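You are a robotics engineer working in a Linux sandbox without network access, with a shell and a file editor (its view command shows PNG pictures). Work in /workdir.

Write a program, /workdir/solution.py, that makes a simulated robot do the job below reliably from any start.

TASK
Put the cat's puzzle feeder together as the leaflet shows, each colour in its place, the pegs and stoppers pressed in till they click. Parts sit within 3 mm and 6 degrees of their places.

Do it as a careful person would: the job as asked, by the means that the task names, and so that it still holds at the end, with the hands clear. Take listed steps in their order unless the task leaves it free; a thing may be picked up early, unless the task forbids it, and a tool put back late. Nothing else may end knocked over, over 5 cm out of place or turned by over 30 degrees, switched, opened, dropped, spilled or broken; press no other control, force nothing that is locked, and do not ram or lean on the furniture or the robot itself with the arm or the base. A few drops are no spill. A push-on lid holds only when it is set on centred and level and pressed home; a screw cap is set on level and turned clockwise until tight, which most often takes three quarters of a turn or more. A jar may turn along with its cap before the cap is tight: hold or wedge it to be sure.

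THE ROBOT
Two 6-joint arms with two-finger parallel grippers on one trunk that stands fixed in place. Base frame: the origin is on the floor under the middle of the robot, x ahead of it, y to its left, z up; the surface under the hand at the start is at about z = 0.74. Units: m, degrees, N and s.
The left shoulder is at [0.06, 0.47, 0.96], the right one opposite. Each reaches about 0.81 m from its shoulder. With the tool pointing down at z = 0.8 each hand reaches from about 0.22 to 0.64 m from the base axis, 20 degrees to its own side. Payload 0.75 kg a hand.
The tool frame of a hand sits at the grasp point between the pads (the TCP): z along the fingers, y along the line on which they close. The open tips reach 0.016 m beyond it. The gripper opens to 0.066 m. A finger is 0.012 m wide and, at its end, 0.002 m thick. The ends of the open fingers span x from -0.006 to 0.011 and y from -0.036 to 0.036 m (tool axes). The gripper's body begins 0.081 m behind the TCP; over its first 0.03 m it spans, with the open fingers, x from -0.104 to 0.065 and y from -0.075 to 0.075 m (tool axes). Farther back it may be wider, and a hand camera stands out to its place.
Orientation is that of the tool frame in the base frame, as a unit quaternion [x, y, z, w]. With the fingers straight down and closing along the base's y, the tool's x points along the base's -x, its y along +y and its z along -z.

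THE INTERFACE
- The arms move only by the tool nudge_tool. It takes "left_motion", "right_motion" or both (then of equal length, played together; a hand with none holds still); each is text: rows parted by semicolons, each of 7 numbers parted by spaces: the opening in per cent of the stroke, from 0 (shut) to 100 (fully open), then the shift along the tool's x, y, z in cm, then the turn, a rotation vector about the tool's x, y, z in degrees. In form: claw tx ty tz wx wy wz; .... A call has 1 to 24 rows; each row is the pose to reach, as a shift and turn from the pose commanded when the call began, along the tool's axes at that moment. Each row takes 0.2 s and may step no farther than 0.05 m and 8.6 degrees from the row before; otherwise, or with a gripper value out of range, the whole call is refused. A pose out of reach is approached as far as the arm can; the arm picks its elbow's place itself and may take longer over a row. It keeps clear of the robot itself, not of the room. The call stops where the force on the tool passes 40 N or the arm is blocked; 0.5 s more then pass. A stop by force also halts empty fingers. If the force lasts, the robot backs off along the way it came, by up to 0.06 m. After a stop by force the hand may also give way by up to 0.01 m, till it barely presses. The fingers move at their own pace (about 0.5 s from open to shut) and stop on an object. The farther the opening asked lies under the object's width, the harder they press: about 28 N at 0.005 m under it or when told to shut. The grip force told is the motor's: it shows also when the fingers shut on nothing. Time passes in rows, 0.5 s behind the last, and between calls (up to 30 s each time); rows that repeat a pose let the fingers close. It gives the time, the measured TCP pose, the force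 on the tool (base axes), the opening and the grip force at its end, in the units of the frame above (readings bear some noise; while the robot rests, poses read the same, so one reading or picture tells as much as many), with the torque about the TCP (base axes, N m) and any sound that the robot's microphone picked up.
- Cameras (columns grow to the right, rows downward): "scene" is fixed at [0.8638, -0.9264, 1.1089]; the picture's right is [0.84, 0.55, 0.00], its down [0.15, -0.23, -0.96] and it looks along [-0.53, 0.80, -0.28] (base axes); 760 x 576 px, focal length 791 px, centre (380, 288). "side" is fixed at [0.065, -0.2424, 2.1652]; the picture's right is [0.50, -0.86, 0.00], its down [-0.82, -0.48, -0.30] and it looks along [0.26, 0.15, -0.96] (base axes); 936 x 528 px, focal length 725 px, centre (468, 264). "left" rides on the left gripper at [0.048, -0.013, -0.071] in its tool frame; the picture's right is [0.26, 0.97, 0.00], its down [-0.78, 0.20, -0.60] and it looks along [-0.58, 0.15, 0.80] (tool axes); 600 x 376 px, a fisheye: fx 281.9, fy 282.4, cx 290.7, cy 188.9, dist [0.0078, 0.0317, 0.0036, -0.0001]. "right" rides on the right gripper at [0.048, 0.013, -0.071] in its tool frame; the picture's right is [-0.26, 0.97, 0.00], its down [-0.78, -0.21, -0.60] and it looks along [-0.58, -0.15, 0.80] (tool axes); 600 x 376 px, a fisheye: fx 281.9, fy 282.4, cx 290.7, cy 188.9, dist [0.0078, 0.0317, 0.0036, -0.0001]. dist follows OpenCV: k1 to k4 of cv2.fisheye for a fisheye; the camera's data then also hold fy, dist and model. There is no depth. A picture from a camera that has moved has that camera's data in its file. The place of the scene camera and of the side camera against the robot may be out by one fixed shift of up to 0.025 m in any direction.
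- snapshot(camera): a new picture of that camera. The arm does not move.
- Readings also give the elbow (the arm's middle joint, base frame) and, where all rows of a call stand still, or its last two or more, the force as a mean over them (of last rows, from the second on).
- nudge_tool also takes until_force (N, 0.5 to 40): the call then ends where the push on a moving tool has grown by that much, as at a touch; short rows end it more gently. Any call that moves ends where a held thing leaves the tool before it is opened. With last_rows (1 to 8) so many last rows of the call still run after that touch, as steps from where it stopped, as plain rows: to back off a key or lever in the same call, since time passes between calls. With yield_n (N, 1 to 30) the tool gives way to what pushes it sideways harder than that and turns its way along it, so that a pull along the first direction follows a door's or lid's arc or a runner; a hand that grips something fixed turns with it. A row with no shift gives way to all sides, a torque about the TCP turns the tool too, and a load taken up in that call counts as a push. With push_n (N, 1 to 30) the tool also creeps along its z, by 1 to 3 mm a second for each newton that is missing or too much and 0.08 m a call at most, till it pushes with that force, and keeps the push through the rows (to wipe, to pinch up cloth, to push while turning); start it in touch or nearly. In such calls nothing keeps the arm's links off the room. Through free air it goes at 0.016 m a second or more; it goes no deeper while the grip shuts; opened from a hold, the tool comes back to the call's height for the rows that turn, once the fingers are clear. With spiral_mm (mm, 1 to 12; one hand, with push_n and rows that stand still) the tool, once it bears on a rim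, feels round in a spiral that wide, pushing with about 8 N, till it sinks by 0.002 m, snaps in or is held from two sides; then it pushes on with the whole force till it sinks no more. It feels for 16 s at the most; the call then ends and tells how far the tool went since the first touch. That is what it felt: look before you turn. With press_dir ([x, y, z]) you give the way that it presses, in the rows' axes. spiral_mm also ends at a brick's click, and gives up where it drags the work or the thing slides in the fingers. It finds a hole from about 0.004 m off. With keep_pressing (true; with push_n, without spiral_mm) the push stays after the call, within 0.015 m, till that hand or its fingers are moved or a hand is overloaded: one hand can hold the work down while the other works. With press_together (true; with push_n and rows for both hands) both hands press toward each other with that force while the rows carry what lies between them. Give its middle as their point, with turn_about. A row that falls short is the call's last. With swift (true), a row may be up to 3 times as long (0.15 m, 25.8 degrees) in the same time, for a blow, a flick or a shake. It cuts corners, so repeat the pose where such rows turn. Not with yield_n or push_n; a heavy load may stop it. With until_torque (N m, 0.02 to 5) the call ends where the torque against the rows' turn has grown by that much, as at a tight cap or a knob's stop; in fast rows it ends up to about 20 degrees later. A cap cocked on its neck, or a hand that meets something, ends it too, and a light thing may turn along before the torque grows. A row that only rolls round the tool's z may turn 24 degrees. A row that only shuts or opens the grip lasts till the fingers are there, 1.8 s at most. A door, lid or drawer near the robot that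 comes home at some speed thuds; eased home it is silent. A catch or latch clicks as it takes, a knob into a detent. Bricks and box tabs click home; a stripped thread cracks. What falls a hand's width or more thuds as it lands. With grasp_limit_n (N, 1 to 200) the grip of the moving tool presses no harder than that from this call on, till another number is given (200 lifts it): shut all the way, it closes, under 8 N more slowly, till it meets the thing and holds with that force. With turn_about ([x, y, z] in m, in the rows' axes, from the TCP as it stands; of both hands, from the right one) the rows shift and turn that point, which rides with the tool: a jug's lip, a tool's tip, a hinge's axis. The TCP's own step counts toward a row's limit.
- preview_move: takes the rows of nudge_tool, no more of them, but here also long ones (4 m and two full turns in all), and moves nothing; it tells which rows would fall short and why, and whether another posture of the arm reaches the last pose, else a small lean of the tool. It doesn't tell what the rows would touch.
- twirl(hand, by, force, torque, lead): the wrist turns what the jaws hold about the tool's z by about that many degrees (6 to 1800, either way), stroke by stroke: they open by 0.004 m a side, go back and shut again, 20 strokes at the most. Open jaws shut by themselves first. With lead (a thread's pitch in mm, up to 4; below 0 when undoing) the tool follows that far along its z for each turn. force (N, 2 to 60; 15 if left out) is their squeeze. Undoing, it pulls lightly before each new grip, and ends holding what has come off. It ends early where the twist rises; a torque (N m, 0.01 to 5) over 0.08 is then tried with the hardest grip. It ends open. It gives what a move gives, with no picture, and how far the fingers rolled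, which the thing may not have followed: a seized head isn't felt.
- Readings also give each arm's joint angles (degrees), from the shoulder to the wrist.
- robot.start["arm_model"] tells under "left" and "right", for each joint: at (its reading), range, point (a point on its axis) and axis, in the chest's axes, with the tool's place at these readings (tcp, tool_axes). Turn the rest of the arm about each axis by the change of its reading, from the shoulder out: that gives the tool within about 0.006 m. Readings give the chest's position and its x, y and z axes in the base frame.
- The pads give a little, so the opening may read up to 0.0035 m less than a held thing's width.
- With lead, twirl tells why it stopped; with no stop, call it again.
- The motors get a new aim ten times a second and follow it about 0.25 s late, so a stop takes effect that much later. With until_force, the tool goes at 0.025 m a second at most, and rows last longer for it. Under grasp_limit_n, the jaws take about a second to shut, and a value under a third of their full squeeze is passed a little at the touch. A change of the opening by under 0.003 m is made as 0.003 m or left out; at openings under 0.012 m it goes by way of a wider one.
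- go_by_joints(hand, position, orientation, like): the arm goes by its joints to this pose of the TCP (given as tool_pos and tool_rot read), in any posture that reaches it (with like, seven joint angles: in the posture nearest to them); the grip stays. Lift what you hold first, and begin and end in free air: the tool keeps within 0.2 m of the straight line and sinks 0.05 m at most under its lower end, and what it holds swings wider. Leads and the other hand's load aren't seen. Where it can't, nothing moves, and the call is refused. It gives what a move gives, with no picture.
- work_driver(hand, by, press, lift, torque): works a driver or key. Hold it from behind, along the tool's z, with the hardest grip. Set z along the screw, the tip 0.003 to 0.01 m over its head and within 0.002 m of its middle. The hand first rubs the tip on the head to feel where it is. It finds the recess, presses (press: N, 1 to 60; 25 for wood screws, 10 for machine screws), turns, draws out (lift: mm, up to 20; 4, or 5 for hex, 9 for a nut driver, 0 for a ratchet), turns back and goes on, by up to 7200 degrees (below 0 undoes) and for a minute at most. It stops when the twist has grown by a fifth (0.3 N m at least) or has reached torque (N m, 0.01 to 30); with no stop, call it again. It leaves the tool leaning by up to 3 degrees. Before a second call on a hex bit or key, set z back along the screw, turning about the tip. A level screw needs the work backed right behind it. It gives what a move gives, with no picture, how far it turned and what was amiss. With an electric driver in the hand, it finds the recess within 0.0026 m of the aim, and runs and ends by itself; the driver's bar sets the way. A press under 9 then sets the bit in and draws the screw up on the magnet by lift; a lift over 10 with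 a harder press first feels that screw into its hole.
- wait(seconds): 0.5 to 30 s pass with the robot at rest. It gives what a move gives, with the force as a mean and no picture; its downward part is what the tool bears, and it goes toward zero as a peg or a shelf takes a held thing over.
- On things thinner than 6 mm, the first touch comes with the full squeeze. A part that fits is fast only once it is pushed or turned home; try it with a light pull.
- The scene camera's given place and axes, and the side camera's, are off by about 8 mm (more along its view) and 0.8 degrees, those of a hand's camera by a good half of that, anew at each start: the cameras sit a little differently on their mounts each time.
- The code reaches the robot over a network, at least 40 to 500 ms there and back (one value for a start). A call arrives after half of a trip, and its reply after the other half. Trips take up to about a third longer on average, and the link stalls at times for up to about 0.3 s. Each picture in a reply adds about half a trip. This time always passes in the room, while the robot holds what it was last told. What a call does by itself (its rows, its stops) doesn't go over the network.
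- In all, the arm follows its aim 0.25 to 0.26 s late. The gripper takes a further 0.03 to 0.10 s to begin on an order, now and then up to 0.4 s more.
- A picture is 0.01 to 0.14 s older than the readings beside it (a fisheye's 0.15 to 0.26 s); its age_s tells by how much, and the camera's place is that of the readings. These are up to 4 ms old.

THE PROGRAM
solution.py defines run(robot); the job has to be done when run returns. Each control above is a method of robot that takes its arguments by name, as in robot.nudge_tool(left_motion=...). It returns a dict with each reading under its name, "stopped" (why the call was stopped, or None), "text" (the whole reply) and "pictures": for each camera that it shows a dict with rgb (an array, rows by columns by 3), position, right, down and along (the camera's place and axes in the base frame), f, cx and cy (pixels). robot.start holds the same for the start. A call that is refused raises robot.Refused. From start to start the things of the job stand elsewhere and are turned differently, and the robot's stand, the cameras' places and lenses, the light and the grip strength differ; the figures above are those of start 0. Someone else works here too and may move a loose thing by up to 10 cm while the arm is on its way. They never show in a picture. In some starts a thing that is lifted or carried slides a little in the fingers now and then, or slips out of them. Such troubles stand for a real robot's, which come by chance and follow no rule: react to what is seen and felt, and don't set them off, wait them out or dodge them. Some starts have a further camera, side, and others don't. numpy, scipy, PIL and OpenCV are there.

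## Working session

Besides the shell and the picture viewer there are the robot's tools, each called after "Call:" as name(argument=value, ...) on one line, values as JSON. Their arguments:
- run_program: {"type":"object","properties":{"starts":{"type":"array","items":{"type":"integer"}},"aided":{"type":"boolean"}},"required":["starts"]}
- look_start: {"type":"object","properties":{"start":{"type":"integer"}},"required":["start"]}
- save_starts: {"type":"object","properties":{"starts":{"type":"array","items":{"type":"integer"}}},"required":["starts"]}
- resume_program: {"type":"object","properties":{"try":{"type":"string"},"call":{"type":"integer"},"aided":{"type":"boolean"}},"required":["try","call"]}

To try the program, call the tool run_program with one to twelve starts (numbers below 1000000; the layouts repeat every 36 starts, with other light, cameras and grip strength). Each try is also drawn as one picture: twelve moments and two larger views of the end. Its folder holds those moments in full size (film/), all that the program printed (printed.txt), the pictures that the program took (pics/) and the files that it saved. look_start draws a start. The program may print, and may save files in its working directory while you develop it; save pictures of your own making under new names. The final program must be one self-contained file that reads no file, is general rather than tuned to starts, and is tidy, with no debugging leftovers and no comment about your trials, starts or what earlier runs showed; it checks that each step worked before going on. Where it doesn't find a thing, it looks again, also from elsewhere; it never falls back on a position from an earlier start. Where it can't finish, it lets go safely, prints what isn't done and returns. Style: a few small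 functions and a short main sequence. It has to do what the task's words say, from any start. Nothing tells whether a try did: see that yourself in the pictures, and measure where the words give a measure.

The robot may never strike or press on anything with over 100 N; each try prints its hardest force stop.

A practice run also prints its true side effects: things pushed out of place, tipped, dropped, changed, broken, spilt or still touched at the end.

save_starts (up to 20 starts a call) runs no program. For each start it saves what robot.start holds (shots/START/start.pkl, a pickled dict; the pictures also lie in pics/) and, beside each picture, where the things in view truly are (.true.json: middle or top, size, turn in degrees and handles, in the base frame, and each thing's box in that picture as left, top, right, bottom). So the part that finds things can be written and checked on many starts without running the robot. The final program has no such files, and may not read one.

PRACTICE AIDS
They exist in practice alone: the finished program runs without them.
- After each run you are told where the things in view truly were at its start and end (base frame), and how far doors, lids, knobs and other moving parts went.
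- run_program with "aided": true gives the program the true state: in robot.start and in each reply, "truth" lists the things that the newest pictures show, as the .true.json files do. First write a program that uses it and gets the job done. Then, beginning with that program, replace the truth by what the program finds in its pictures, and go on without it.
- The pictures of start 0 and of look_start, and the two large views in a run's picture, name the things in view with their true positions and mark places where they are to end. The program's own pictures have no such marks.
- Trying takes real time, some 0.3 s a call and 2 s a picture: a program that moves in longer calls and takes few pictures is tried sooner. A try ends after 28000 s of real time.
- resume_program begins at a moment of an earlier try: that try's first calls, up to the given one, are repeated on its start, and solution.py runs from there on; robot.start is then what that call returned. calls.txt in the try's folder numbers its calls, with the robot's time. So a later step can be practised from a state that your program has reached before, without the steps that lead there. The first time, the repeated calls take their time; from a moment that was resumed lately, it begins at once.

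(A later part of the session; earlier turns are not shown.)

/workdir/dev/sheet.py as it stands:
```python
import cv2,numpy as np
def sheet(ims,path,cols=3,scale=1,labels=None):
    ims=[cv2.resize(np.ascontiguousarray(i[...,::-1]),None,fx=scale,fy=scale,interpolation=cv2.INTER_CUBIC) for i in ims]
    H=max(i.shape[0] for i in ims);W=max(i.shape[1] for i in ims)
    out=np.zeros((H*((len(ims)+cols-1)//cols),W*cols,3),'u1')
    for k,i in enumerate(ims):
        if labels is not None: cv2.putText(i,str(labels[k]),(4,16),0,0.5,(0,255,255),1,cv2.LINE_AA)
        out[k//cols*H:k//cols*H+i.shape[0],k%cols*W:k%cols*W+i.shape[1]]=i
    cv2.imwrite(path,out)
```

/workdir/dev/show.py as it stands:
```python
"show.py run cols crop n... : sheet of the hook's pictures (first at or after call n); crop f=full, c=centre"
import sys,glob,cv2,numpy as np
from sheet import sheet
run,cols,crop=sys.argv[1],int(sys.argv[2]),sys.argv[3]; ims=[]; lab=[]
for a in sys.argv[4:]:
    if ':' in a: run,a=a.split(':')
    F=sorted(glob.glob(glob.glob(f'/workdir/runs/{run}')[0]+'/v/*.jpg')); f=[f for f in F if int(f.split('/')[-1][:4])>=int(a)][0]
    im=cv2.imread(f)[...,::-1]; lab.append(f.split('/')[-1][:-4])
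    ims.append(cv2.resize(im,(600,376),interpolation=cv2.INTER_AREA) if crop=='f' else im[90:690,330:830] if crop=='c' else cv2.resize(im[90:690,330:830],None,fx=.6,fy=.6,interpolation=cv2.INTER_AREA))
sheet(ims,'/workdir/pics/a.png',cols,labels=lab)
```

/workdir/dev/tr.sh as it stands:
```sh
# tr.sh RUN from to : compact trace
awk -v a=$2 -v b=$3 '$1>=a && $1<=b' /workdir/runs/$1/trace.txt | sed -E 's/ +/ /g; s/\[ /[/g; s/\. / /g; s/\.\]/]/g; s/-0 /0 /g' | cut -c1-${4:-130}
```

Call:
run_program(starts=[398,412,418,431,397,401,411,416,424,410])

```text
start 398: the program ran to its end; ended at 2348 s after 1526 calls; force stops 0; side effects: none; picture: runs/023_start398/film.png
truly, at the start (base frame, m): puzzle feeder base middle [0.417, -0.108, 0.763], turned -90.0 degrees; wavy fence middle [0.33, -0.351, 0.771], turned -90.0 degrees; wavy fence middle [0.33, -0.397, 0.771], turned -90.0 degrees; wavy fence middle [0.329, -0.443, 0.771], turned -90.0 degrees; treat well middle [0.275, 0.286, 0.767], turned -167.0 degrees; treat well middle [0.269, 0.11, 0.767], turned -16.0 degrees; treat well middle [0.265, -0.082, 0.767], turned 77.0 degrees; knob cover middle [0.394, 0.182, 0.766], turned 83.0 degrees; knob cover middle [0.375, 0.095, 0.766], turned 72.0 degrees; knob cover middle [0.445, 0.327, 0.76], turned 46.0 degrees; forked post middle [0.445, 0.257, 0.794], turned -90.0 degrees; forked post middle [0.445, 0.197, 0.794], turned -90.0 degrees; treat drum middle [0.52, 0.201, 0.777], turned -90.0 degrees; tall peg middle [0.5, -0.539, 0.757], turned -118.0 degrees; short peg middle [0.41, -0.436, 0.761], turned -17.0 degrees; tall peg middle [0.268, -0.453, 0.761], turned -12.0 degrees
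truly, at the end (base frame, m): puzzle feeder base middle [0.417, -0.108, 0.763], turned -90.0 degrees; wavy fence middle [0.33, -0.351, 0.771], turned -90.0 degrees; wavy fence middle [0.33, -0.397, 0.771], turned -90.0 degrees; wavy fence middle [0.329, -0.443, 0.771], turned -90.0 degrees; treat well middle [0.275, 0.286, 0.767], turned -167.0 degrees; treat well middle [0.269, 0.11, 0.767], turned -16.0 degrees; treat well middle [0.265, -0.082, 0.767], turned 77.0 degrees; knob cover middle [0.394, 0.182, 0.766], turned 83.0 degrees; knob cover middle [0.375, 0.095, 0.766], turned 72.0 degrees; knob cover middle [0.445, 0.328, 0.76], turned 46.0 degrees; forked post middle [0.478, -0.093, 0.802], turned -91.0 degrees; forked post middle [0.478, 0.027, 0.802], turned 90.0 degrees; treat drum middle [1.22, 0.163, 0.569], turned -91.0 degrees; tall peg middle [0.5, -0.539, 0.757], turned -118.0 degrees; short peg middle [0.41, -0.436, 0.761], turned -17.0 degrees; tall peg middle [0.268, -0.453, 0.761], turned -12.0 degrees
Stopped: no drum was found. Not done: drum, stopper, tall peg, short peg, fence, well, red cover, yellow cover, blue cover
po po | calls 1526 troubles 20 real 4281 cpu 233 MB 370

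start 412: the program ran to its end; ended at 1142 s after 747 calls; force stops 0; side effects: none; picture: runs/023_start412/film.png
truly, at the start (base frame, m): puzzle feeder base middle [0.455, -0.062, 0.763], turned -90.0 degrees; wavy fence middle [0.368, -0.305, 0.771], turned -90.0 degrees; wavy fence middle [0.368, -0.351, 0.771], turned -90.0 degrees; wavy fence middle [0.368, -0.397, 0.771], turned -90.0 degrees; treat well middle [0.345, 0.354, 0.767], turned 94.0 degrees; treat well middle [0.326, 0.234, 0.767], turned -90.0 degrees; treat well middle [0.326, 0.154, 0.767], turned -90.0 degrees; knob cover middle [0.415, 0.265, 0.766], turned -16.0 degrees; knob cover middle [0.401, 0.154, 0.766], turned -90.0 degrees; knob cover middle [0.481, 0.374, 0.76], turned 13.0 degrees; forked post middle [0.482, 0.303, 0.794], turned -90.0 degrees; forked post middle [0.481, 0.243, 0.794], turned -90.0 degrees; treat drum middle [0.606, 0.329, 0.769], turned -27.0 degrees; tall peg middle [0.3, -0.302, 0.761], turned 40.0 degrees; short peg middle [0.477, -0.47, 0.761], turned 49.0 degrees; tall peg middle [0.39, -0.519, 0.749], turned -68.0 degrees
truly, at the end (base frame, m): puzzle feeder base middle [0.454, -0.062, 0.763], turned -90.0 degrees; wavy fence middle [0.402, -0.194, 0.779], turned -90.0 degrees; wavy fence middle [0.402, -0.155, 0.779], turned -90.0 degrees; wavy fence middle [0.403, -0.117, 0.779], turned -90.0 degrees; treat well middle [0.401, -0.058, 0.775], turned -145.0 degrees; treat well middle [0.402, 0.063, 0.775], turned 22.0 degrees; treat well middle [0.4, 0.003, 0.775], turned 41.0 degrees; knob cover middle [0.402, 0.063, 0.797], turned 147.0 degrees; knob cover middle [0.401, 0.003, 0.797], turned 91.0 degrees;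 knob cover middle [0.402, -0.059, 0.797], turned -171.0 degrees; forked post middle [0.515, -0.047, 0.802], turned -90.0 degrees; forked post middle [0.515, 0.073, 0.802], turned -90.0 degrees; treat drum middle [0.514, 0.012, 0.824], turned -90.0 degrees; tall peg middle [0.478, -0.151, 0.794], turned 143.0 degrees; short peg middle [0.478, -0.195, 0.783], turned -103.0 degrees; tall peg middle [0.524, -0.195, 0.793], turned 55.0 degrees
po po dr st st ta ta ta sh sh sh fe fe fe we we we re ye bl ok | calls 747 troubles 1 real 2464 cpu 131 MB 274

start 418: the program ran to its end; ended at 1429 s after 880 calls; force stops 0; side effects: none; picture: runs/023_start418/film.png
truly, at the start (base frame, m): puzzle feeder base middle [0.462, -0.099, 0.763], turned 80.0 degrees; wavy fence middle [0.37, -0.304, 0.771], turned -90.0 degrees; wavy fence middle [0.37, -0.35, 0.771], turned -90.0 degrees; wavy fence middle [0.37, -0.396, 0.771], turned -90.0 degrees; treat well middle [0.325, 0.315, 0.767], turned -90.0 degrees; treat well middle [0.325, 0.235, 0.767], turned -90.0 degrees; treat well middle [0.325, 0.155, 0.767], turned -90.0 degrees; knob cover middle [0.4, 0.235, 0.766], turned -90.0 degrees; knob cover middle [0.388, 0.172, 0.766], turned -179.0 degrees; knob cover middle [0.434, 0.352, 0.766], turned -8.0 degrees; forked post middle [0.48, 0.305, 0.794], turned -90.0 degrees; forked post middle [0.48, 0.245, 0.794], turned -90.0 degrees; treat drum middle [0.601, 0.332, 0.77], turned 11.0 degrees; tall peg middle [0.288, -0.044, 0.761], turned -49.0 degrees; short peg middle [0.591, -0.417, 0.761], turned -123.0 degrees; tall peg middle [0.451, -0.317, 0.761], turned -1.0 degrees
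truly, at the end (base frame, m): puzzle feeder base middle [0.462, -0.099, 0.763], turned 80.0 degrees; wavy fence middle [0.523, -0.053, 0.779], turned 80.0 degrees; wavy fence middle [0.535, 0.022, 0.786], turned -100.0 degrees; wavy fence middle [0.529, -0.015, 0.779], turned 80.0 degrees; treat well middle [0.493, -0.231, 0.775], turned 68.0 degrees; treat well middle [0.504, -0.171, 0.775], turned -18.0 degrees; treat well middle [0.514, -0.111, 0.775], turned -86.0 degrees; knob cover middle [0.492, -0.231, 0.797], turned -149.0 degrees; knob cover middle [0.503, -0.171, 0.797], turned -159.0 degrees; knob cover middle [0.513, -0.111, 0.797], turned -16.0 degrees; forked post middle [0.401, -0.103, 0.802], turned -101.0 degrees; forked post middle [0.38, -0.221, 0.802], turned 80.0 degrees; treat drum middle [0.39, -0.163, 0.824], turned -100.0 degrees; tall peg middle [0.416, 0.044, 0.794], turned -170.0 degrees; short peg middle [0.461, 0.036, 0.782], turned -21.0 degrees; tall peg middle [0.401, -0.043, 0.794], turned -109.0 degrees
po po dr st st ta ta ta sh sh sh fe fe fe we we we re ye bl ok | calls 879 troubles 2 real 2773 cpu 185 MB 270

start 431: the program ran to its end; ended at 1211 s after 730 calls; force stops 0; side effects: none; picture: runs/023_start431/film.png
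truly, at the start (base frame, m): puzzle feeder base middle [0.49, 0.099, 0.763], turned 179.0 degrees; wavy fence middle [0.404, -0.221, 0.771], turned -90.0 degrees; wavy fence middle [0.404, -0.267, 0.771], turned -90.0 degrees; wavy fence middle [0.403, -0.313, 0.771], turned -90.0 degrees; treat well middle [0.363, 0.421, 0.767], turned -60.0 degrees; treat well middle [0.552, 0.452, 0.763], turned -129.0 degrees; treat well middle [0.361, 0.238, 0.767], turned -90.0 degrees; knob cover middle [0.436, 0.317, 0.766], turned -90.0 degrees; knob cover middle [0.436, 0.237, 0.766], turned -90.0 degrees; knob cover middle [0.471, 0.458, 0.76], turned 170.0 degrees; forked post middle [0.517, 0.387, 0.794], turned -90.0 degrees; forked post middle [0.516, 0.327, 0.794], turned -90.0 degrees; treat drum middle [0.627, 0.289, 0.771], turned 95.0 degrees; tall peg middle [0.479, -0.065, 0.761], turned 104.0 degrees; short peg middle [0.609, -0.299, 0.761], turned -165.0 degrees; tall peg middle [0.35, -0.382, 0.761], turned 26.0 degrees
truly, at the end (base frame, m): puzzle feeder base middle [0.49, 0.099, 0.763], turned 179.0 degrees; wavy fence middle [0.359, 0.156, 0.787], turned 179.0 degrees; wavy fence middle [0.397, 0.153, 0.779], turned -1.0 degrees; wavy fence middle [0.436, 0.152, 0.779], turned -1.0 degrees; treat well middle [0.494, 0.153, 0.775], turned 150.0 degrees; treat well middle [0.616, 0.152, 0.775], turned 145.0 degrees; treat well middle [0.555, 0.153, 0.775], turned 180.0 degrees; knob cover middle [0.615, 0.152, 0.797], turned -179.0 degrees; knob cover middle [0.556, 0.153, 0.797], turned -168.0 degrees; knob cover middle [0.493, 0.153, 0.797], turned 91.0 degrees; forked post middle [0.624, 0.037, 0.802], turned -1.0 degrees; forked post middle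 [0.504, 0.039, 0.802], turned -1.0 degrees; treat drum middle [0.564, 0.038, 0.824], turned 179.0 degrees; tall peg middle [0.356, 0.031, 0.793], turned -88.0 degrees; short peg middle [0.357, 0.077, 0.782], turned -170.0 degrees; tall peg middle [0.444, 0.03, 0.794], turned -102.0 degrees
po po dr st st ta ta ta sh sh sh fe fe fe we we we re ye bl ok | calls 730 troubles 2 real 2517 cpu 121 MB 274

start 397: the program ran to its end; ended at 2262 s after 1487 calls; force stops 0; side effects: none; picture: runs/023_start397/film.png
truly, at the start (base frame, m): puzzle feeder base middle [0.429, -0.02, 0.763], turned 80.0 degrees; wavy fence middle [0.364, -0.257, 0.771], turned -91.0 degrees; wavy fence middle [0.364, -0.303, 0.771], turned -91.0 degrees; wavy fence middle [0.363, -0.349, 0.771], turned -91.0 degrees; treat well middle [0.393, 0.385, 0.767], turned 74.0 degrees; treat well middle [0.315, 0.28, 0.767], turned 135.0 degrees; treat well middle [0.491, 0.242, 0.767], turned -162.0 degrees; knob cover middle [0.425, 0.315, 0.766], turned -158.0 degrees; knob cover middle [0.361, 0.209, 0.766], turned 1.0 degrees; knob cover middle [0.536, 0.358, 0.766], turned 169.0 degrees; forked post middle [0.484, 0.35, 0.794], turned -91.0 degrees; forked post middle [0.483, 0.29, 0.794], turned -91.0 degrees; treat drum middle [0.657, 0.319, 0.759], turned 86.0 degrees; tall peg middle [0.353, -0.22, 0.761], turned 99.0 degrees; short peg middle [0.43, -0.222, 0.761], turned 60.0 degrees; tall peg middle [0.6, -0.232, 0.757], turned -30.0 degrees
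truly, at the end (base frame, m): puzzle feeder base middle [0.429, -0.02, 0.763], turned 80.0 degrees; wavy fence middle [0.437, -0.529, 0.775], turned -1.0 degrees; wavy fence middle [0.49, 0.026, 0.779], turned -100.0 degrees; wavy fence middle [0.497, 0.063, 0.779], turned -100.0 degrees; treat well middle [0.393, 0.385, 0.767], turned 74.0 degrees; treat well middle [0.315, 0.28, 0.767], turned 135.0 degrees; treat well middle [0.492, 0.242, 0.767], turned -162.0 degrees; knob cover middle [0.425, 0.315, 0.766], turned -158.0 degrees; knob cover middle [0.361, 0.209, 0.766], turned 1.0 degrees; knob cover middle [0.535, 0.357, 0.766], turned 165.0 degrees; forked post middle [0.347, -0.143, 0.802], turned -100.0 degrees; forked post middle [0.368, -0.025, 0.802], turned 80.0 degrees; treat drum middle [0.357, -0.084, 0.824], turned 80.0 degrees; tall peg middle [0.384, 0.123, 0.793], turned -174.0 degrees; short peg middle [0.376, 0.08, 0.782], turned -89.0 degrees; tall peg middle [0.421, 0.073, 0.794], turned -150.0 degrees
OUT
po po dr st st ta ta ta sh sh sh fe fe | calls 1487 troubles 11 real 4505 cpu 287 MB 362

start 401: the program ran to its end; ended at 1384 s after 884 calls; force stops 0; side effects: none; picture: runs/023_start401/film.png
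truly, at the start (base frame, m): puzzle feeder base middle [0.451, -0.092, 0.763], turned 114.0 degrees; wavy fence middle [0.368, -0.308, 0.771], turned -92.0 degrees; wavy fence middle [0.366, -0.354, 0.771], turned -92.0 degrees; wavy fence middle [0.365, -0.4, 0.771], turned -92.0 degrees; treat well middle [0.332, 0.305, 0.767], turned 87.0 degrees; treat well middle [0.338, 0.232, 0.767], turned -92.0 degrees; treat well middle [0.336, 0.152, 0.767], turned -92.0 degrees; knob cover middle [0.402, 0.219, 0.766], turned 75.0 degrees; knob cover middle [0.411, 0.15, 0.766], turned -92.0 degrees; knob cover middle [0.433, 0.329, 0.766], turned 172.0 degrees; forked post middle [0.495, 0.298, 0.794], turned -92.0 degrees; forked post middle [0.493, 0.238, 0.794], turned -92.0 degrees; treat drum middle [0.569, 0.276, 0.777], turned -90.0 degrees; tall peg middle [0.308, -0.333, 0.761], turned -2.0 degrees; short peg middle [0.419, -0.483, 0.761], turned 113.0 degrees; tall peg middle [0.296, -0.437, 0.761], turned 84.0 degrees
truly, at the end (base frame, m): puzzle feeder base middle [0.451, -0.092, 0.763], turned 114.0 degrees; wavy fence middle [0.445, 0.05, 0.779], turned -66.0 degrees; wavy fence middle [0.475, -0.02, 0.779], turned 114.0 degrees; wavy fence middle [0.46, 0.015, 0.779], turned 114.0 degrees; treat well middle [0.55, -0.185, 0.775], turned -149.0 degrees; treat well middle [0.526, -0.129, 0.775], turned 27.0 degrees; treat well middle [0.501, -0.073, 0.775], turned -39.0 degrees; knob cover middle [0.55, -0.184, 0.797], turned 132.0 degrees; knob cover middle [0.527, -0.129, 0.797], turned -23.0 degrees; knob cover middle [0.5, -0.073, 0.797], turned 16.0 degrees; forked post middle [0.402, -0.13, 0.802], turned -66.0 degrees; forked post middle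 [0.451, -0.24, 0.802], turned 114.0 degrees; treat drum middle [0.426, -0.184, 0.824], turned 114.0 degrees; tall peg middle [0.369, -0.08, 0.794], turned 148.0 degrees; short peg middle [0.375, 0.019, 0.782], turned -33.0 degrees; tall peg middle [0.333, 0.0, 0.794], turned -107.0 degrees
po po dr st st ta ta ta sh sh sh fe fe fe we we we re ye bl ok | calls 883 troubles 1 real 2709 cpu 195 MB 271

start 411: the program ran to its end; ended at 2214 s after 1552 calls; force stops 0; side effects: puzzle drum on the floor; picture: runs/023_start411/film.png
truly, at the start (base frame, m): puzzle feeder base middle [0.507, -0.034, 0.763], turned 73.0 degrees; wavy fence middle [0.42, -0.254, 0.771], turned -90.0 degrees; wavy fence middle [0.42, -0.3, 0.771], turned -90.0 degrees; wavy fence middle [0.42, -0.346, 0.771], turned -90.0 degrees; treat well middle [0.375, 0.365, 0.767], turned -90.0 degrees; treat well middle [0.357, 0.297, 0.767], turned -52.0 degrees; treat well middle [0.355, 0.202, 0.767], turned -141.0 degrees; knob cover middle [0.439, 0.274, 0.766], turned -72.0 degrees; knob cover middle [0.45, 0.205, 0.766], turned -90.0 degrees; knob cover middle [0.464, 0.428, 0.76], turned -126.0 degrees; forked post middle [0.53, 0.355, 0.794], turned -90.0 degrees; forked post middle [0.53, 0.295, 0.794], turned -90.0 degrees; treat drum middle [0.594, 0.391, 0.771], turned -85.0 degrees; tall peg middle [0.348, -0.271, 0.761], turned -63.0 degrees; short peg middle [0.433, -0.444, 0.749], turned -94.0 degrees; tall peg middle [0.631, -0.342, 0.761], turned 160.0 degrees
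truly, at the end (base frame, m): puzzle feeder base middle [0.499, -0.03, 0.763], turned 71.0 degrees; wavy fence middle [0.42, -0.254, 0.771], turned -90.0 degrees; wavy fence middle [0.42, -0.3, 0.771], turned -90.0 degrees; wavy fence middle [0.42, -0.346, 0.771], turned -90.0 degrees; treat well middle [0.375, 0.365, 0.767], turned -90.0 degrees; treat well middle [0.357, 0.297, 0.767], turned -52.0 degrees; treat well middle [0.355, 0.202, 0.767], turned -141.0 degrees; knob cover middle [0.439, 0.274, 0.766], turned -72.0 degrees; knob cover middle [0.45, 0.205, 0.766], turned -90.0 degrees; knob cover middle [0.464, 0.428, 0.76], turned -126.0 degrees; forked post middle [0.437, -0.024, 0.802], turned -109.0 degrees; forked post middle [0.398, -0.137, 0.803], turned 71.0 degrees; treat drum middle [0.337, -0.265, 0.019], turned -18.0 degrees; tall peg middle [0.348, -0.271, 0.761], turned -63.0 degrees; short peg middle [0.433, -0.444, 0.749], turned -94.0 degrees; tall peg middle [0.631, -0.342, 0.761], turned 160.0 degrees
Stopped: no drum was found. Not done: drum, stopper, tall peg, short peg, fence, well, red cover, yellow cover, blue cover
po po | calls 1552 troubles 19 real 4117 cpu 179 MB 328

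start 416: the program ran to its end; ended at 1457 s after 834 calls; force stops 0; side effects: none; picture: runs/023_start416/film.png
truly, at the start (base frame, m): puzzle feeder base middle [0.357, -0.149, 0.763], turned 101.0 degrees; wavy fence middle [0.32, -0.354, 0.771], turned -90.0 degrees; wavy fence middle [0.32, -0.4, 0.771], turned -90.0 degrees; wavy fence middle [0.32, -0.446, 0.771], turned -90.0 degrees; treat well middle [0.275, 0.265, 0.767], turned -90.0 degrees; treat well middle [0.275, 0.185, 0.767], turned -90.0 degrees; treat well middle [0.275, 0.105, 0.767], turned -90.0 degrees; knob cover middle [0.35, 0.185, 0.766], turned -90.0 degrees; knob cover middle [0.373, 0.078, 0.766], turned 18.0 degrees; knob cover middle [0.349, 0.322, 0.761], turned 128.0 degrees; forked post middle [0.43, 0.255, 0.794], turned -90.0 degrees; forked post middle [0.43, 0.195, 0.794], turned -90.0 degrees; treat drum middle [0.469, 0.213, 0.771], turned -90.0 degrees; tall peg middle [0.259, -0.408, 0.761], turned -21.0 degrees; short peg middle [0.345, -0.493, 0.761], turned -57.0 degrees; tall peg middle [0.539, -0.41, 0.761], turned -1.0 degrees
truly, at the end (base frame, m): puzzle feeder base middle [0.357, -0.149, 0.763], turned 101.0 degrees; wavy fence middle [0.398, -0.084, 0.779], turned -79.0 degrees; wavy fence middle [0.391, -0.047, 0.779], turned 100.0 degrees; wavy fence middle [0.384, -0.01, 0.779], turned 101.0 degrees; treat well middle [0.433, -0.262, 0.775], turned 97.0 degrees; treat well middle [0.422, -0.201, 0.775], turned -74.0 degrees; treat well middle [0.41, -0.142, 0.775], turned -90.0 degrees; knob cover middle [0.433, -0.262, 0.797], turned -48.0 degrees; knob cover middle [0.421, -0.201, 0.797], turned -122.0 degrees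; knob cover middle [0.41, -0.142, 0.797], turned -55.0 degrees; forked post middle [0.301, -0.175, 0.802], turned -79.0 degrees; forked post middle [0.323, -0.293, 0.802], turned 101.0 degrees; treat drum middle [0.312, -0.235, 0.824], turned 100.0 degrees; tall peg middle [0.28, -0.118, 0.794], turned 8.0 degrees; short peg middle [0.325, -0.109, 0.783], turned -3.0 degrees; tall peg middle [0.264, -0.031, 0.793], turned -72.0 degrees
po po dr st st ta ta ta sh sh sh fe fe fe we we we re ye bl ok | calls 830 troubles 1 real 2714 cpu 168 MB 289

start 424: the program ran to its end; ended at 1946 s after 1042 calls; force stops 0; side effects: puzzle drum is still touched; picture: runs/023_start424/film.png
truly, at the start (base frame, m): puzzle feeder base middle [0.44, -0.109, 0.763], turned 175.0 degrees; wavy fence middle [0.363, -0.313, 0.771], turned -91.0 degrees; wavy fence middle [0.362, -0.359, 0.771], turned -91.0 degrees; wavy fence middle [0.362, -0.405, 0.771], turned -91.0 degrees; treat well middle [0.385, 0.315, 0.767], turned 22.0 degrees; treat well middle [0.477, 0.363, 0.762], turned 31.0 degrees; treat well middle [0.582, 0.122, 0.767], turned 16.0 degrees; knob cover middle [0.401, 0.226, 0.766], turned -91.0 degrees; knob cover middle [0.323, 0.229, 0.766], turned -124.0 degrees; knob cover middle [0.499, 0.075, 0.766], turned -28.0 degrees; forked post middle [0.482, 0.295, 0.794], turned -91.0 degrees; forked post middle [0.481, 0.235, 0.794], turned -91.0 degrees; treat drum middle [0.344, 0.127, 0.771], turned 177.0 degrees; tall peg middle [0.361, -0.257, 0.761], turned 0.0 degrees; short peg middle [0.487, -0.268, 0.761], turned 62.0 degrees; tall peg middle [0.306, -0.338, 0.761], turned 17.0 degrees
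truly, at the end (base frame, m): puzzle feeder base middle [0.441, -0.109, 0.763], turned 175.0 degrees; wavy fence middle [0.364, -0.313, 0.771], turned -91.0 degrees; wavy fence middle [0.363, -0.359, 0.771], turned -91.0 degrees; wavy fence middle [0.362, -0.405, 0.771], turned -91.0 degrees; treat well middle [0.385, 0.315, 0.767], turned 22.0 degrees; treat well middle [0.478, 0.368, 0.761], turned 31.0 degrees; treat well middle [0.582, 0.122, 0.767], turned 16.0 degrees; knob cover middle [0.402, 0.226, 0.766], turned -91.0 degrees; knob cover middle [0.324, 0.229, 0.766], turned -124.0 degrees; knob cover middle [0.499, 0.075, 0.766], turned -28.0 degrees; forked post middle [0.45, -0.17, 0.803], turned 175.0 degrees; forked post middle [0.571, -0.18, 0.802], turned 175.0 degrees; treat drum middle [0.508, -0.174, 0.85], turned -5.0 degrees; tall peg middle [0.361, -0.257, 0.761], turned 0.0 degrees; short peg middle [0.487, -0.268, 0.761], turned 62.0 degrees; tall peg middle [0.307, -0.337, 0.761], turned 16.0 degrees
OUT
po po | calls 1042 troubles 9 real 4502 cpu 192 MB 413

start 410: the program ran to its end; ended at 1466 s after 907 calls; force stops 0; side effects: none; picture: runs/023_start410/film.png
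truly, at the start (base frame, m): puzzle feeder base middle [0.44, -0.093, 0.763], turned -89.0 degrees; wavy fence middle [0.358, -0.338, 0.771], turned -89.0 degrees; wavy fence middle [0.358, -0.384, 0.771], turned -89.0 degrees; wavy fence middle [0.359, -0.43, 0.771], turned -89.0 degrees; treat well middle [0.306, 0.28, 0.767], turned -89.0 degrees; treat well middle [0.307, 0.2, 0.767], turned -89.0 degrees; treat well middle [0.307, 0.134, 0.767], turned -13.0 degrees; knob cover middle [0.382, 0.201, 0.766], turned -89.0 degrees; knob cover middle [0.382, 0.121, 0.766], turned -89.0 degrees; knob cover middle [0.405, 0.27, 0.766], turned 100.0 degrees; forked post middle [0.461, 0.272, 0.794], turned -89.0 degrees; forked post middle [0.461, 0.212, 0.794], turned -89.0 degrees; treat drum middle [0.568, 0.225, 0.772], turned -142.0 degrees; tall peg middle [0.345, -0.276, 0.761], turned 75.0 degrees; short peg middle [0.304, -0.14, 0.761], turned 26.0 degrees; tall peg middle [0.583, -0.373, 0.761], turned 120.0 degrees
truly, at the end (base frame, m): puzzle feeder base middle [0.44, -0.093, 0.763], turned -89.0 degrees; wavy fence middle [0.389, -0.226, 0.779], turned -89.0 degrees; wavy fence middle [0.388, -0.188, 0.779], turned -89.0 degrees; wavy fence middle [0.388, -0.15, 0.779], turned -90.0 degrees; treat well middle [0.386, -0.09, 0.775], turned 12.0 degrees; treat well middle [0.386, -0.03, 0.775], turned 31.0 degrees; treat well middle [0.385, 0.031, 0.775], turned 105.0 degrees; knob cover middle [0.385, 0.031, 0.797], turned 2.0 degrees; knob cover middle [0.386, -0.029, 0.797], turned -39.0 degrees; knob cover middle [0.385, -0.089, 0.797], turned -54.0 degrees; forked post middle [0.498, 0.043, 0.802], turned -89.0 degrees; forked post middle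 [0.5, -0.078, 0.802], turned -89.0 degrees; treat drum middle [0.499, -0.017, 0.824], turned 91.0 degrees; tall peg middle [0.465, -0.182, 0.794], turned -130.0 degrees; tall peg middle [0.51, -0.138, 0.793], turned -78.0 degrees; short peg middle [0.465, -0.226, 0.783], turned -109.0 degrees
po po dr st st ta ta ta sh sh sh fe fe fe we we we re ye bl ok | calls 907 troubles 2 real 2889 cpu 120 MB 273
```

```bash
cd /workdir/dev; for s in 398 411; do echo == $s; grep -n -A48 "===== drum" ../runs/023_start$s/trace.txt | cut -d- -f2- | tr -s ' ' | cut -c1-170; done
```

```text
== 398
75. 60. 72.]
 157 plan drum [-310.4 99.3 25.9] up [1. 0.1 0. ] left w38 o54 lean 30 c0.0 doubt 0.0 (False,)
 161 recheck 0.83 [1.3 0.1]
 166 closed w36.7 miss [-0.1 0.5 -0.1 0.1 0.1 0.3]
 168 grip 140/194 w36.7 [-1.1 -0.2 0.2 -0.2 -0.1 -0. ] slid 0.03 reg 92/111
 168 place GOAL [-74.7 59.7 72. ] cost 1.1 rest 0.0 lean 30 q [ 45. 57. 45. 21. 56. -58.]
 169 TEXT heard: thud | stopped in row 7 (left hand): the held thing left the tool; the commanded pose is now the measured one
 171 TEXT heard: thud
 171 at [-174.9 58.5 54.7] [ 2.2 -1.8 -0.3] F [ 6. -2. -0.]
 171 TROUBLE stopped in row 7 (left hand): the held thing left the tool; the commanded pose is now the measured one
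 171 recover
 175 survey 2 fe83 fe82 fe81 re86 ye81 bl78 ta90 ta87 ta82 sh88 sh85 sh69 we80 we76 we68 st68 st68 missing ['drum'] hints 0
 200 survey 14 fe83 fe82 fe81 re86 ye81 bl78 ta90 ta87 ta82 sh88 sh85 sh69 we80 we76 we68 st68 st68 missing ['drum'] hints 0
 221 survey 24 fe83 fe82 fe81 re86 ye81 bl78 ta90 ta87 ta82 sh88 sh85 sh69 we80 we76 we68 st68 st68 missing ['drum'] hints 0
 225 look [0 0] [0 0] base moved [0. 0. 0.]
 246 survey 36 fe83 fe82 fe81 re86 ye81 bl78 ta90 ta87 ta82 sh88 sh85 sh69 we80 we76 we68 st68 st68 missing ['drum'] hints 0
 246 TROUBLE no drum was found
 246 recover
 271 survey 41 fe83 fe82 fe81 re86 ye81 bl78 ta90 ta87 ta82 sh88 sh85 sh69 we80 we76 we68 st68 st68 missing ['drum'] hints 0
 292 survey 41 fe83 fe82 fe81 re86 ye81 bl78 ta90 ta87 ta82 sh88 sh85 sh69 we80 we76 we68 st68 st68 missing ['drum'] hints 0
 296 look [0 0] [0 0] base moved [0. 0. 0.]
 317 survey 41 fe83 fe82 fe81 re86 ye81 bl78 ta90 ta87 ta82 sh88 sh85 sh69 we80 we76 we68 st68 st68 missing ['drum'] hints 0
 317 TROUBLE no drum was found
 317 recover
 342 survey 41 fe83 fe82 fe81 re86 ye81 bl78 ta90 ta87 ta82 sh88 sh85 sh69 we80 we76 we68 st68 st68 missing ['drum'] hints 0
 363 survey 41 fe83 fe82 fe81 re86 ye81 bl78 ta90 ta87 ta82 sh88 sh85 sh69 we80 we76 we68 st68 st68 missing ['drum'] hints 0
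 367 look [0 0] [0 0] base moved [0. 0. 0.]
 388 survey 41 fe83 fe82 fe81 re86 ye81 bl78 ta90 ta87 ta82 sh88 sh85 sh69 we80 we76 we68 st68 st68 missing ['drum'] hints 0
 388 TROUBLE no drum was found
 388 recover
 413 survey 41 fe83 fe82 fe81 re86 ye81 bl78 ta90 ta87 ta82 sh88 sh85 sh69 we80 we76 we68 st68 st68 missing ['drum'] hints 0
 434 survey 41 fe83 fe82 fe81 re86 ye81 bl78 ta90 ta87 ta82 sh88 sh85 sh69 we80 we76 we68 st68 st68 missing ['drum'] hints 0
 438 look [0 0] [0 0] base moved [0. 0. 0.]
 459 survey 41 fe83 fe82 fe81 re86 ye81 bl78 ta90 ta87 ta82 sh88 sh85 sh69 we80 we76 we68 st68 st68 missing ['drum'] hints 0
 459 TROUBLE no drum was found
 459 recover
 484 survey 41 fe83 fe82 fe81 re86 ye81 bl78 ta90 ta87 ta82 sh88 sh85 sh69 we80 we76 we68 st68 st68 missing ['drum'] hints 0
 505 survey 41 fe83 fe82 fe81 re86 ye81 bl78 ta90 ta87 ta82 sh88 sh85 sh69 we80 we76 we68 st68 st68 missing ['drum'] hints 0
 509 look [0 0] [0 0] base moved [0. 0. 0.]
 530 survey 41 fe83 fe82 fe81 re86 ye81 bl78 ta90 ta87 ta82 sh88 sh85 sh69 we80 we76 we68 st68 st68 missing ['drum'] hints 0
 530 TROUBLE no drum was found
 530 recover
 555 survey 41 fe83 fe82 fe81 re86 ye81 bl78 ta90 ta87 ta82 sh88 sh85 sh69 we80 we76 we68 st68 st68 missing ['drum'] hints 0
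 576 survey 41 fe83 fe82 fe81 re86 ye81 bl78 ta90 ta87 ta82 sh88 sh85 sh69 we80 we76 we68 st68 st68 missing ['drum'] hints 0
 580 look [0 0] [0 0] base moved [0. 0. 0.]
 601 survey 41 fe83 fe82 fe81 re86 ye81 bl78 ta90 ta87 ta82 sh88 sh85 sh69 we80 we76 we68 st68 st68 missing ['drum'] hints 0
 601 TROUBLE no drum was found
 601 recover
 626 survey 41 fe83 fe82 fe81 re86 ye81 bl78 ta90 ta87 ta82 sh88 sh85 sh69 we80 we76 we68 st68 st68 missing ['drum'] hints 0
== 411
75. 60. 72.]
 165 plan drum [-401.6 87.8 19.8] up [ 1. 0.1 -0. ] left w38 o54 lean 22 c0.0 doubt 0.0 (False,)
 169 recheck 0.88 [2.2 1.7]
 174 closed w36.6 miss [ 0.8 -0.2 1. 0.2 0.1 -0. ]
 176 grip 150/170 w36.6 [-0.3 -0.1 0.7 -0.1 0.6 0.1] slid 0.02 reg 95/121
 176 place GOAL [ 78.3 -77.6 72. ] cost 1.2 rest 0.0 lean 25 q [ 53. 59. 40. 12. 57. -61.]
 178 grip 150/170 w36.6 [ 0. 0. 0. 0.1 -0.1 0.1] slid 0.02 reg 165/173
 180 at [-1.1 -1.6 4.4] [-0.4 0.4 -0. ] F [ 14. -19. -3.]
 181 grip 146/170 w36.6 [-0. 0. 0.1 0. -0.2 0. ] slid 0.01 reg 196/204
 183 at [-0.3 0.5 2.7] [0.2 0.1 0. ] F [ 2. -1. 5.]
 185 at [ 1.8 1.3 -0.3] [ 0.4 -0.5 0.1] F [ 1. -2. 8.]
 187 at [-1.3 -0. 6.3] [-0.1 0.4 -0.1] F [ 4. -6. -6.]
 188 grip 86/169 w36.6 [-0.5 0. 0.1 -0.1 -3.4 0.3] slid 0.39 reg 193/202
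 190 at [-0.3 1.1 1.6] [ 0.1 -0.1 -0. ] F [0. 0. 2.]
 192 at [ 0.9 1.7 -2.7] [ 0.3 -0.5 0.1] F [ 4. -2. 6.]
 194 at [-1. -0.3 8.9] [-0.1 0.3 -0.1] F [-2. 3. -5.]
 195 grip 79/168 w36.3 [-0.6 0. -0.2 0. -4.9 0.1] slid 0.43 reg 209/217
 197 at [-0.3 -0.9 2. ] [-0.1 -0.2 -0.1] F [-6. 9. 3.]
 199 at [ 1.2 1.2 -7.5] [ 0.3 -0.5 -0.1] F [-0. 0. 3.]
 201 at [ 2.9 2.1 -9.2] [ 0.5 -1.2 0.2] F [ 9. -13. 4.]
 203 at [ 1.5 1.2 -9.4] [ 0.2 -0.4 0. ] F [-3. 4. 10.]
 205 at [ 0.4 1.6 -9.4] [ 0.4 -0.3 0.1] F [ 5. -7. 16.]
 207 at [-3.5 -2.8 -5.3] [-0.8 0.9 -0.2] F [-2. 4. -1.]
 208 grip 56/165 w36.3 [ -1.6 0. -0.4 -0. -12.7 -0.1] slid 0.51 reg 225/238
 210 at [-22.6 -17.7 -3.4] [ 0.2 -0.4 -1.3] F [-1. 3. 2.]
 212 at [-21.4 -16.8 -8.3] [ 0.4 -0.6 -1.2] F [-4. 4. 3.]
 214 at [-17.7 -16. -21.4] [ 0.9 -0.9 -1.5] F [ 4. -8. 6.]
 216 at [-18. -16.3 -21.3] [ 0.9 -0.7 -1.5] F [-4. 7. 5.]
 218 at [-18.1 -16.6 -22.1] [ 0.9 -0.8 -1.4] F [-3. 4. 7.]
 220 at [-16.9 -16.8 -17.4] [ 1.1 -1. -1.6] F [-6. 10. -0.]
 220 let_go w36.3
 223 look [138. 156.] [145. 175.] base moved [-4.1 -7.8 -2.1]
 223 recheck 0.83 [24.8 19. ]
 228 recheck 0.78 [26.4 15.9]
 228 plan drum [ 67.8 -94.8 57.2] up [ 1. -0. -0.3] right w38 o54 lean 7 c0.0 doubt 0.0 (False,)
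 230 recheck 0.77 [0.9 1.7]
 235 closed w36.3 miss [-0.1 0.2 0.6 -0.1 0.1 0. ]
 237 grip 124/164 w36.3 [-0. 0. 0.3 0.1 -1.6 -0.1] slid 0.11 reg 333/351
 237 place GOAL [ 71. -87.6 72. ] cost 0.2 rest 0.0 lean -12 q [ 46. 35. 84. 6. 49. 151.]
 237 ROUTE gap 1.2 at 0/36 ends 1.2 10.7
 240 grip 133/163 w36.3 [ 0.1 -0.1 0.1 -0.1 -0.3 0. ] slid 0.01 reg 187/197
 242 at [ 1. -1.6 6.2] [-0.1 -0.4 0.1] F [1. 2. 2.]
 243 grip 130/164 w36.3 [ 0.1 -0. 0. 0. -0.2 -0.2] slid 0.05 reg 163/172
 245 at [ 0.8 -0.6 2.1] [ 0. -0.3 0.2] F [1. 1. 3.]
 247 at [-1.1 1.2 -1.7] [ 0.4 0.1 -0. ] F [1. 2. 7.]
 249 at [ 0.1 -0.2 7.6] [-0.1 0. -0. ] F [ 2. 2. -6.]
 250 grip 88/171 w36.3 [-0.1 0. -0.1 -0.1 -4.1 0.3] slid 0.33 reg 160/167
 252 at [1.1 0.4 1.9] [-0.2 -0.1 -0. ] F [10. 9. -4.]
 254 at [-1.1 1.5 -1.1] [ 0.4 0.3 -0. ] F [2. 1. 7.]
```

```bash
cd /workdir/dev; sh tr.sh 023_start411 254 345 150; for f in ../runs/019*/trace.txt ../runs/02*/trace.txt; do echo -n "$(echo $f | cut -c18-20):$(grep -m1 'DONE drum' $f | awk '{print $4}') "; done
```

```text
 254 at [-1.1 1.5 -1.1] [0.4 0.3 0 ] F [2 1 7]
 256 at [1.1 -0.1 7.7] [0.1 -0.2 0.2] F [1 -1 -7]
 257 grip 116/175 w36.3 [-0.4 0 -0.1 -0.1 -3.8 0.1] slid 0.20 reg 165/172
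 259 at [-0.8 -1 2.1] [-0.1 -0.2 0.1] F [8 10 -4]
 261 at [-1.3 0 -3.5] [0.2 0.2 0.1] F [-3 -1 6]
 263 at [-6.4 4.4 -9.6] [1.2 1.4 0.3] F [-1 0 14]
 265 at [-3.3 2.1 -9.6] [0.5 0.5 -0.1] F [1 2 11]
 267 at [-3.1 2 -9.6] [0.5 0.5 0.1] F [3 4 13]
 269 at [0.7 -0.4 7.7] [-0.2 -0.3 0 ] F [0 0 -6]
 270 grip 50/180 w36.3 [-1.4 -0.1 -0.2 0 -11.7 -0.1] slid 0.51 reg 160/163
 272 at [0.1 -1.2 2.6] [-0.2 -0.3 0.2] F [8 9 -4]
 274 at [-1.5 0.8 -2.2] [0.4 0.4 -0.1] F [-3 -1 8]
 274 seek
 275 TEXT the right tool went since the first touch: [-0.0002, 0.0002, -0.0062] | stopped in row 2 (right hand): it sank and bears again, or is held f
 277 at [-0.8 -0.2 -8.7] [-0.2 0 0 ] F [-1 -2 -3]
 279 at [-5.8 4.5 -10.3] [1.5 1.4 0.1] F [-3 -4 12]
 281 at [-3.3 2.2 -10.2] [0.6 0.8 -0.2] F [3 3 8]
 283 at [-1.8 1.9 -10.1] [0.4 0.4 -0.4] F [1 1 13]
 285 at [0.7 -0.2 8.9] [-0.1 -0.4 0.2] F [-2 0 -6]
 286 grip 44/194 w36.1 [-1.6 0 -1 0 -11 0 ] slid 0.56 reg 166/168
 288 at [0.3 0.6 3.3] [0.1 0 0 ] F [8 6 -3]
 290 at [-0.8 2.1 -1.4] [0.5 0.5 -0.4] F [1 1 6]
 292 at [0.4 -0.8 7.2] [0 0 0.2] F [1 0 -7]
 293 grip 119/201 w36.3 [0.8 0 0.8 0 -3.9 0 ] slid 0.18 reg 181/181
 295 at [0.8 0.6 2.2] [0 -0.4 0.1] F [1 2 3]
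 297 at [-1 1.1 -2 ] [0.4 0.3 0 ] F [1 0 7]
 297 seek
 298 TEXT the right tool went since the first touch: [-0.0001, 0.0002, -0.0059] | stopped in row 2 (right hand): it sank and bears again, or is held f
 300 at [-0.8 -0.1 -8.4] [0.4 0.4 0.2] F [-2 0 -1]
 302 at [-5.4 4.9 -10.8] [1.3 1.4 -0.3] F [-6 -5 12]
 304 at [-3.2 1.9 -11 ] [0.3 0.7 0 ] F [4 5 6]
 306 at [-1.7 0.9 -11 ] [0 0.2 0 ] F [-1 1 10]
 308 at [1.3 0 7.2] [-0.1 -0.3 -0.2] F [6 6 -8]
 309 grip 31/201 w36.3 [-0.8 0 -2.4 0.1 -9.8 -0.1] slid 0.54 reg 178/180
 311 at [-1 -1.2 3.3] [0 -0.1 0.1] F [0 1 4]
 313 at [-3 0.1 1.7] [0.4 0.9 0.2] F [-5 -3 12]
 315 at [1.3 0 6.5] [0.1 -0.6 0.1] F [5 4 -9]
 316 grip 146/211 w36.3 [0.2 0 -0.1 0 0 0 ] slid 0.01 reg 221/222
 318 at [0.8 0.5 1.9] [0.1 -0.3 0 ] F [0 0 4]
 320 at [-0.1 0.8 -3.7] [0.2 0.2 -0.1] F [-2 -2 7]
 322 at [-5.1 4.7 -11.2] [1.1 1.3 -0.2] F [-4 -5 12]
 324 at [-2.7 2.1 -11.1] [0 0.6 0.2] F [4 5 6]
 326 at [-2.4 1.9 -11.1] [0.5 0.4 0.1] F [5 3 12]
 326 TROUBLE the drum won't go in
 326 recover
 328 grip 29/215 w36.3 [-0.8 0 -1 0 -11.5 0 ] slid 0.61 reg 239/240
 328 place last [70 -80 90.7] cost 0.1 rest 200.0 lean 15 q [43 36 78 13 55 -53]
 328 ROUTE gap 3.4 at 0/36 ends 3.4 25.0
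 331 grip 198/224 w36.3 [0.1 0.1 0.3 0 0 0 ] slid -0.02 reg 220/224
 333 at [0.7 -2.2 6 ] [-0.3 -0.1 0 ] F [-1 0 3]
 335 at [0 0.5 1.6] [0.1 0 0 ] F [1 1 6]
 337 at [0.4 0 1.9] [0 -0.1 0 ] F [3 3 -2]
 337 let_go w36.3
 340 recheck 0.47 [60.2 83.6]
 345 recheck 0.32 [60.4 83.6]
 345 TROUBLE the drum isn't where it was
 345 recover
292:26 294:50 295:26 297:76 298:26 299:25 300:25 301:52 302:52 305:41 306:26 307:27 309:113 311:25 313:55 314:27 315:29 317:26 319:51 338:27 325:51 329:48 339:27 344:48 348:30 352:81 356:30 357:53 358:25 359:25 360:48 362:27 363:26 368:56 374:32 375:32 376:30 382:26 390:31 395: 397:33 398: 401:53 410:62 411: 412:30 416:48 418:26 424: 431:35 
```

```bash
cd /workdir/dev; export OMP_NUM_THREADS=1 OPENBLAS_NUM_THREADS=1; python show.py 023_start411 3 f 178 181 188 195 208 223 228 240 250
```

```text
(no output)
```

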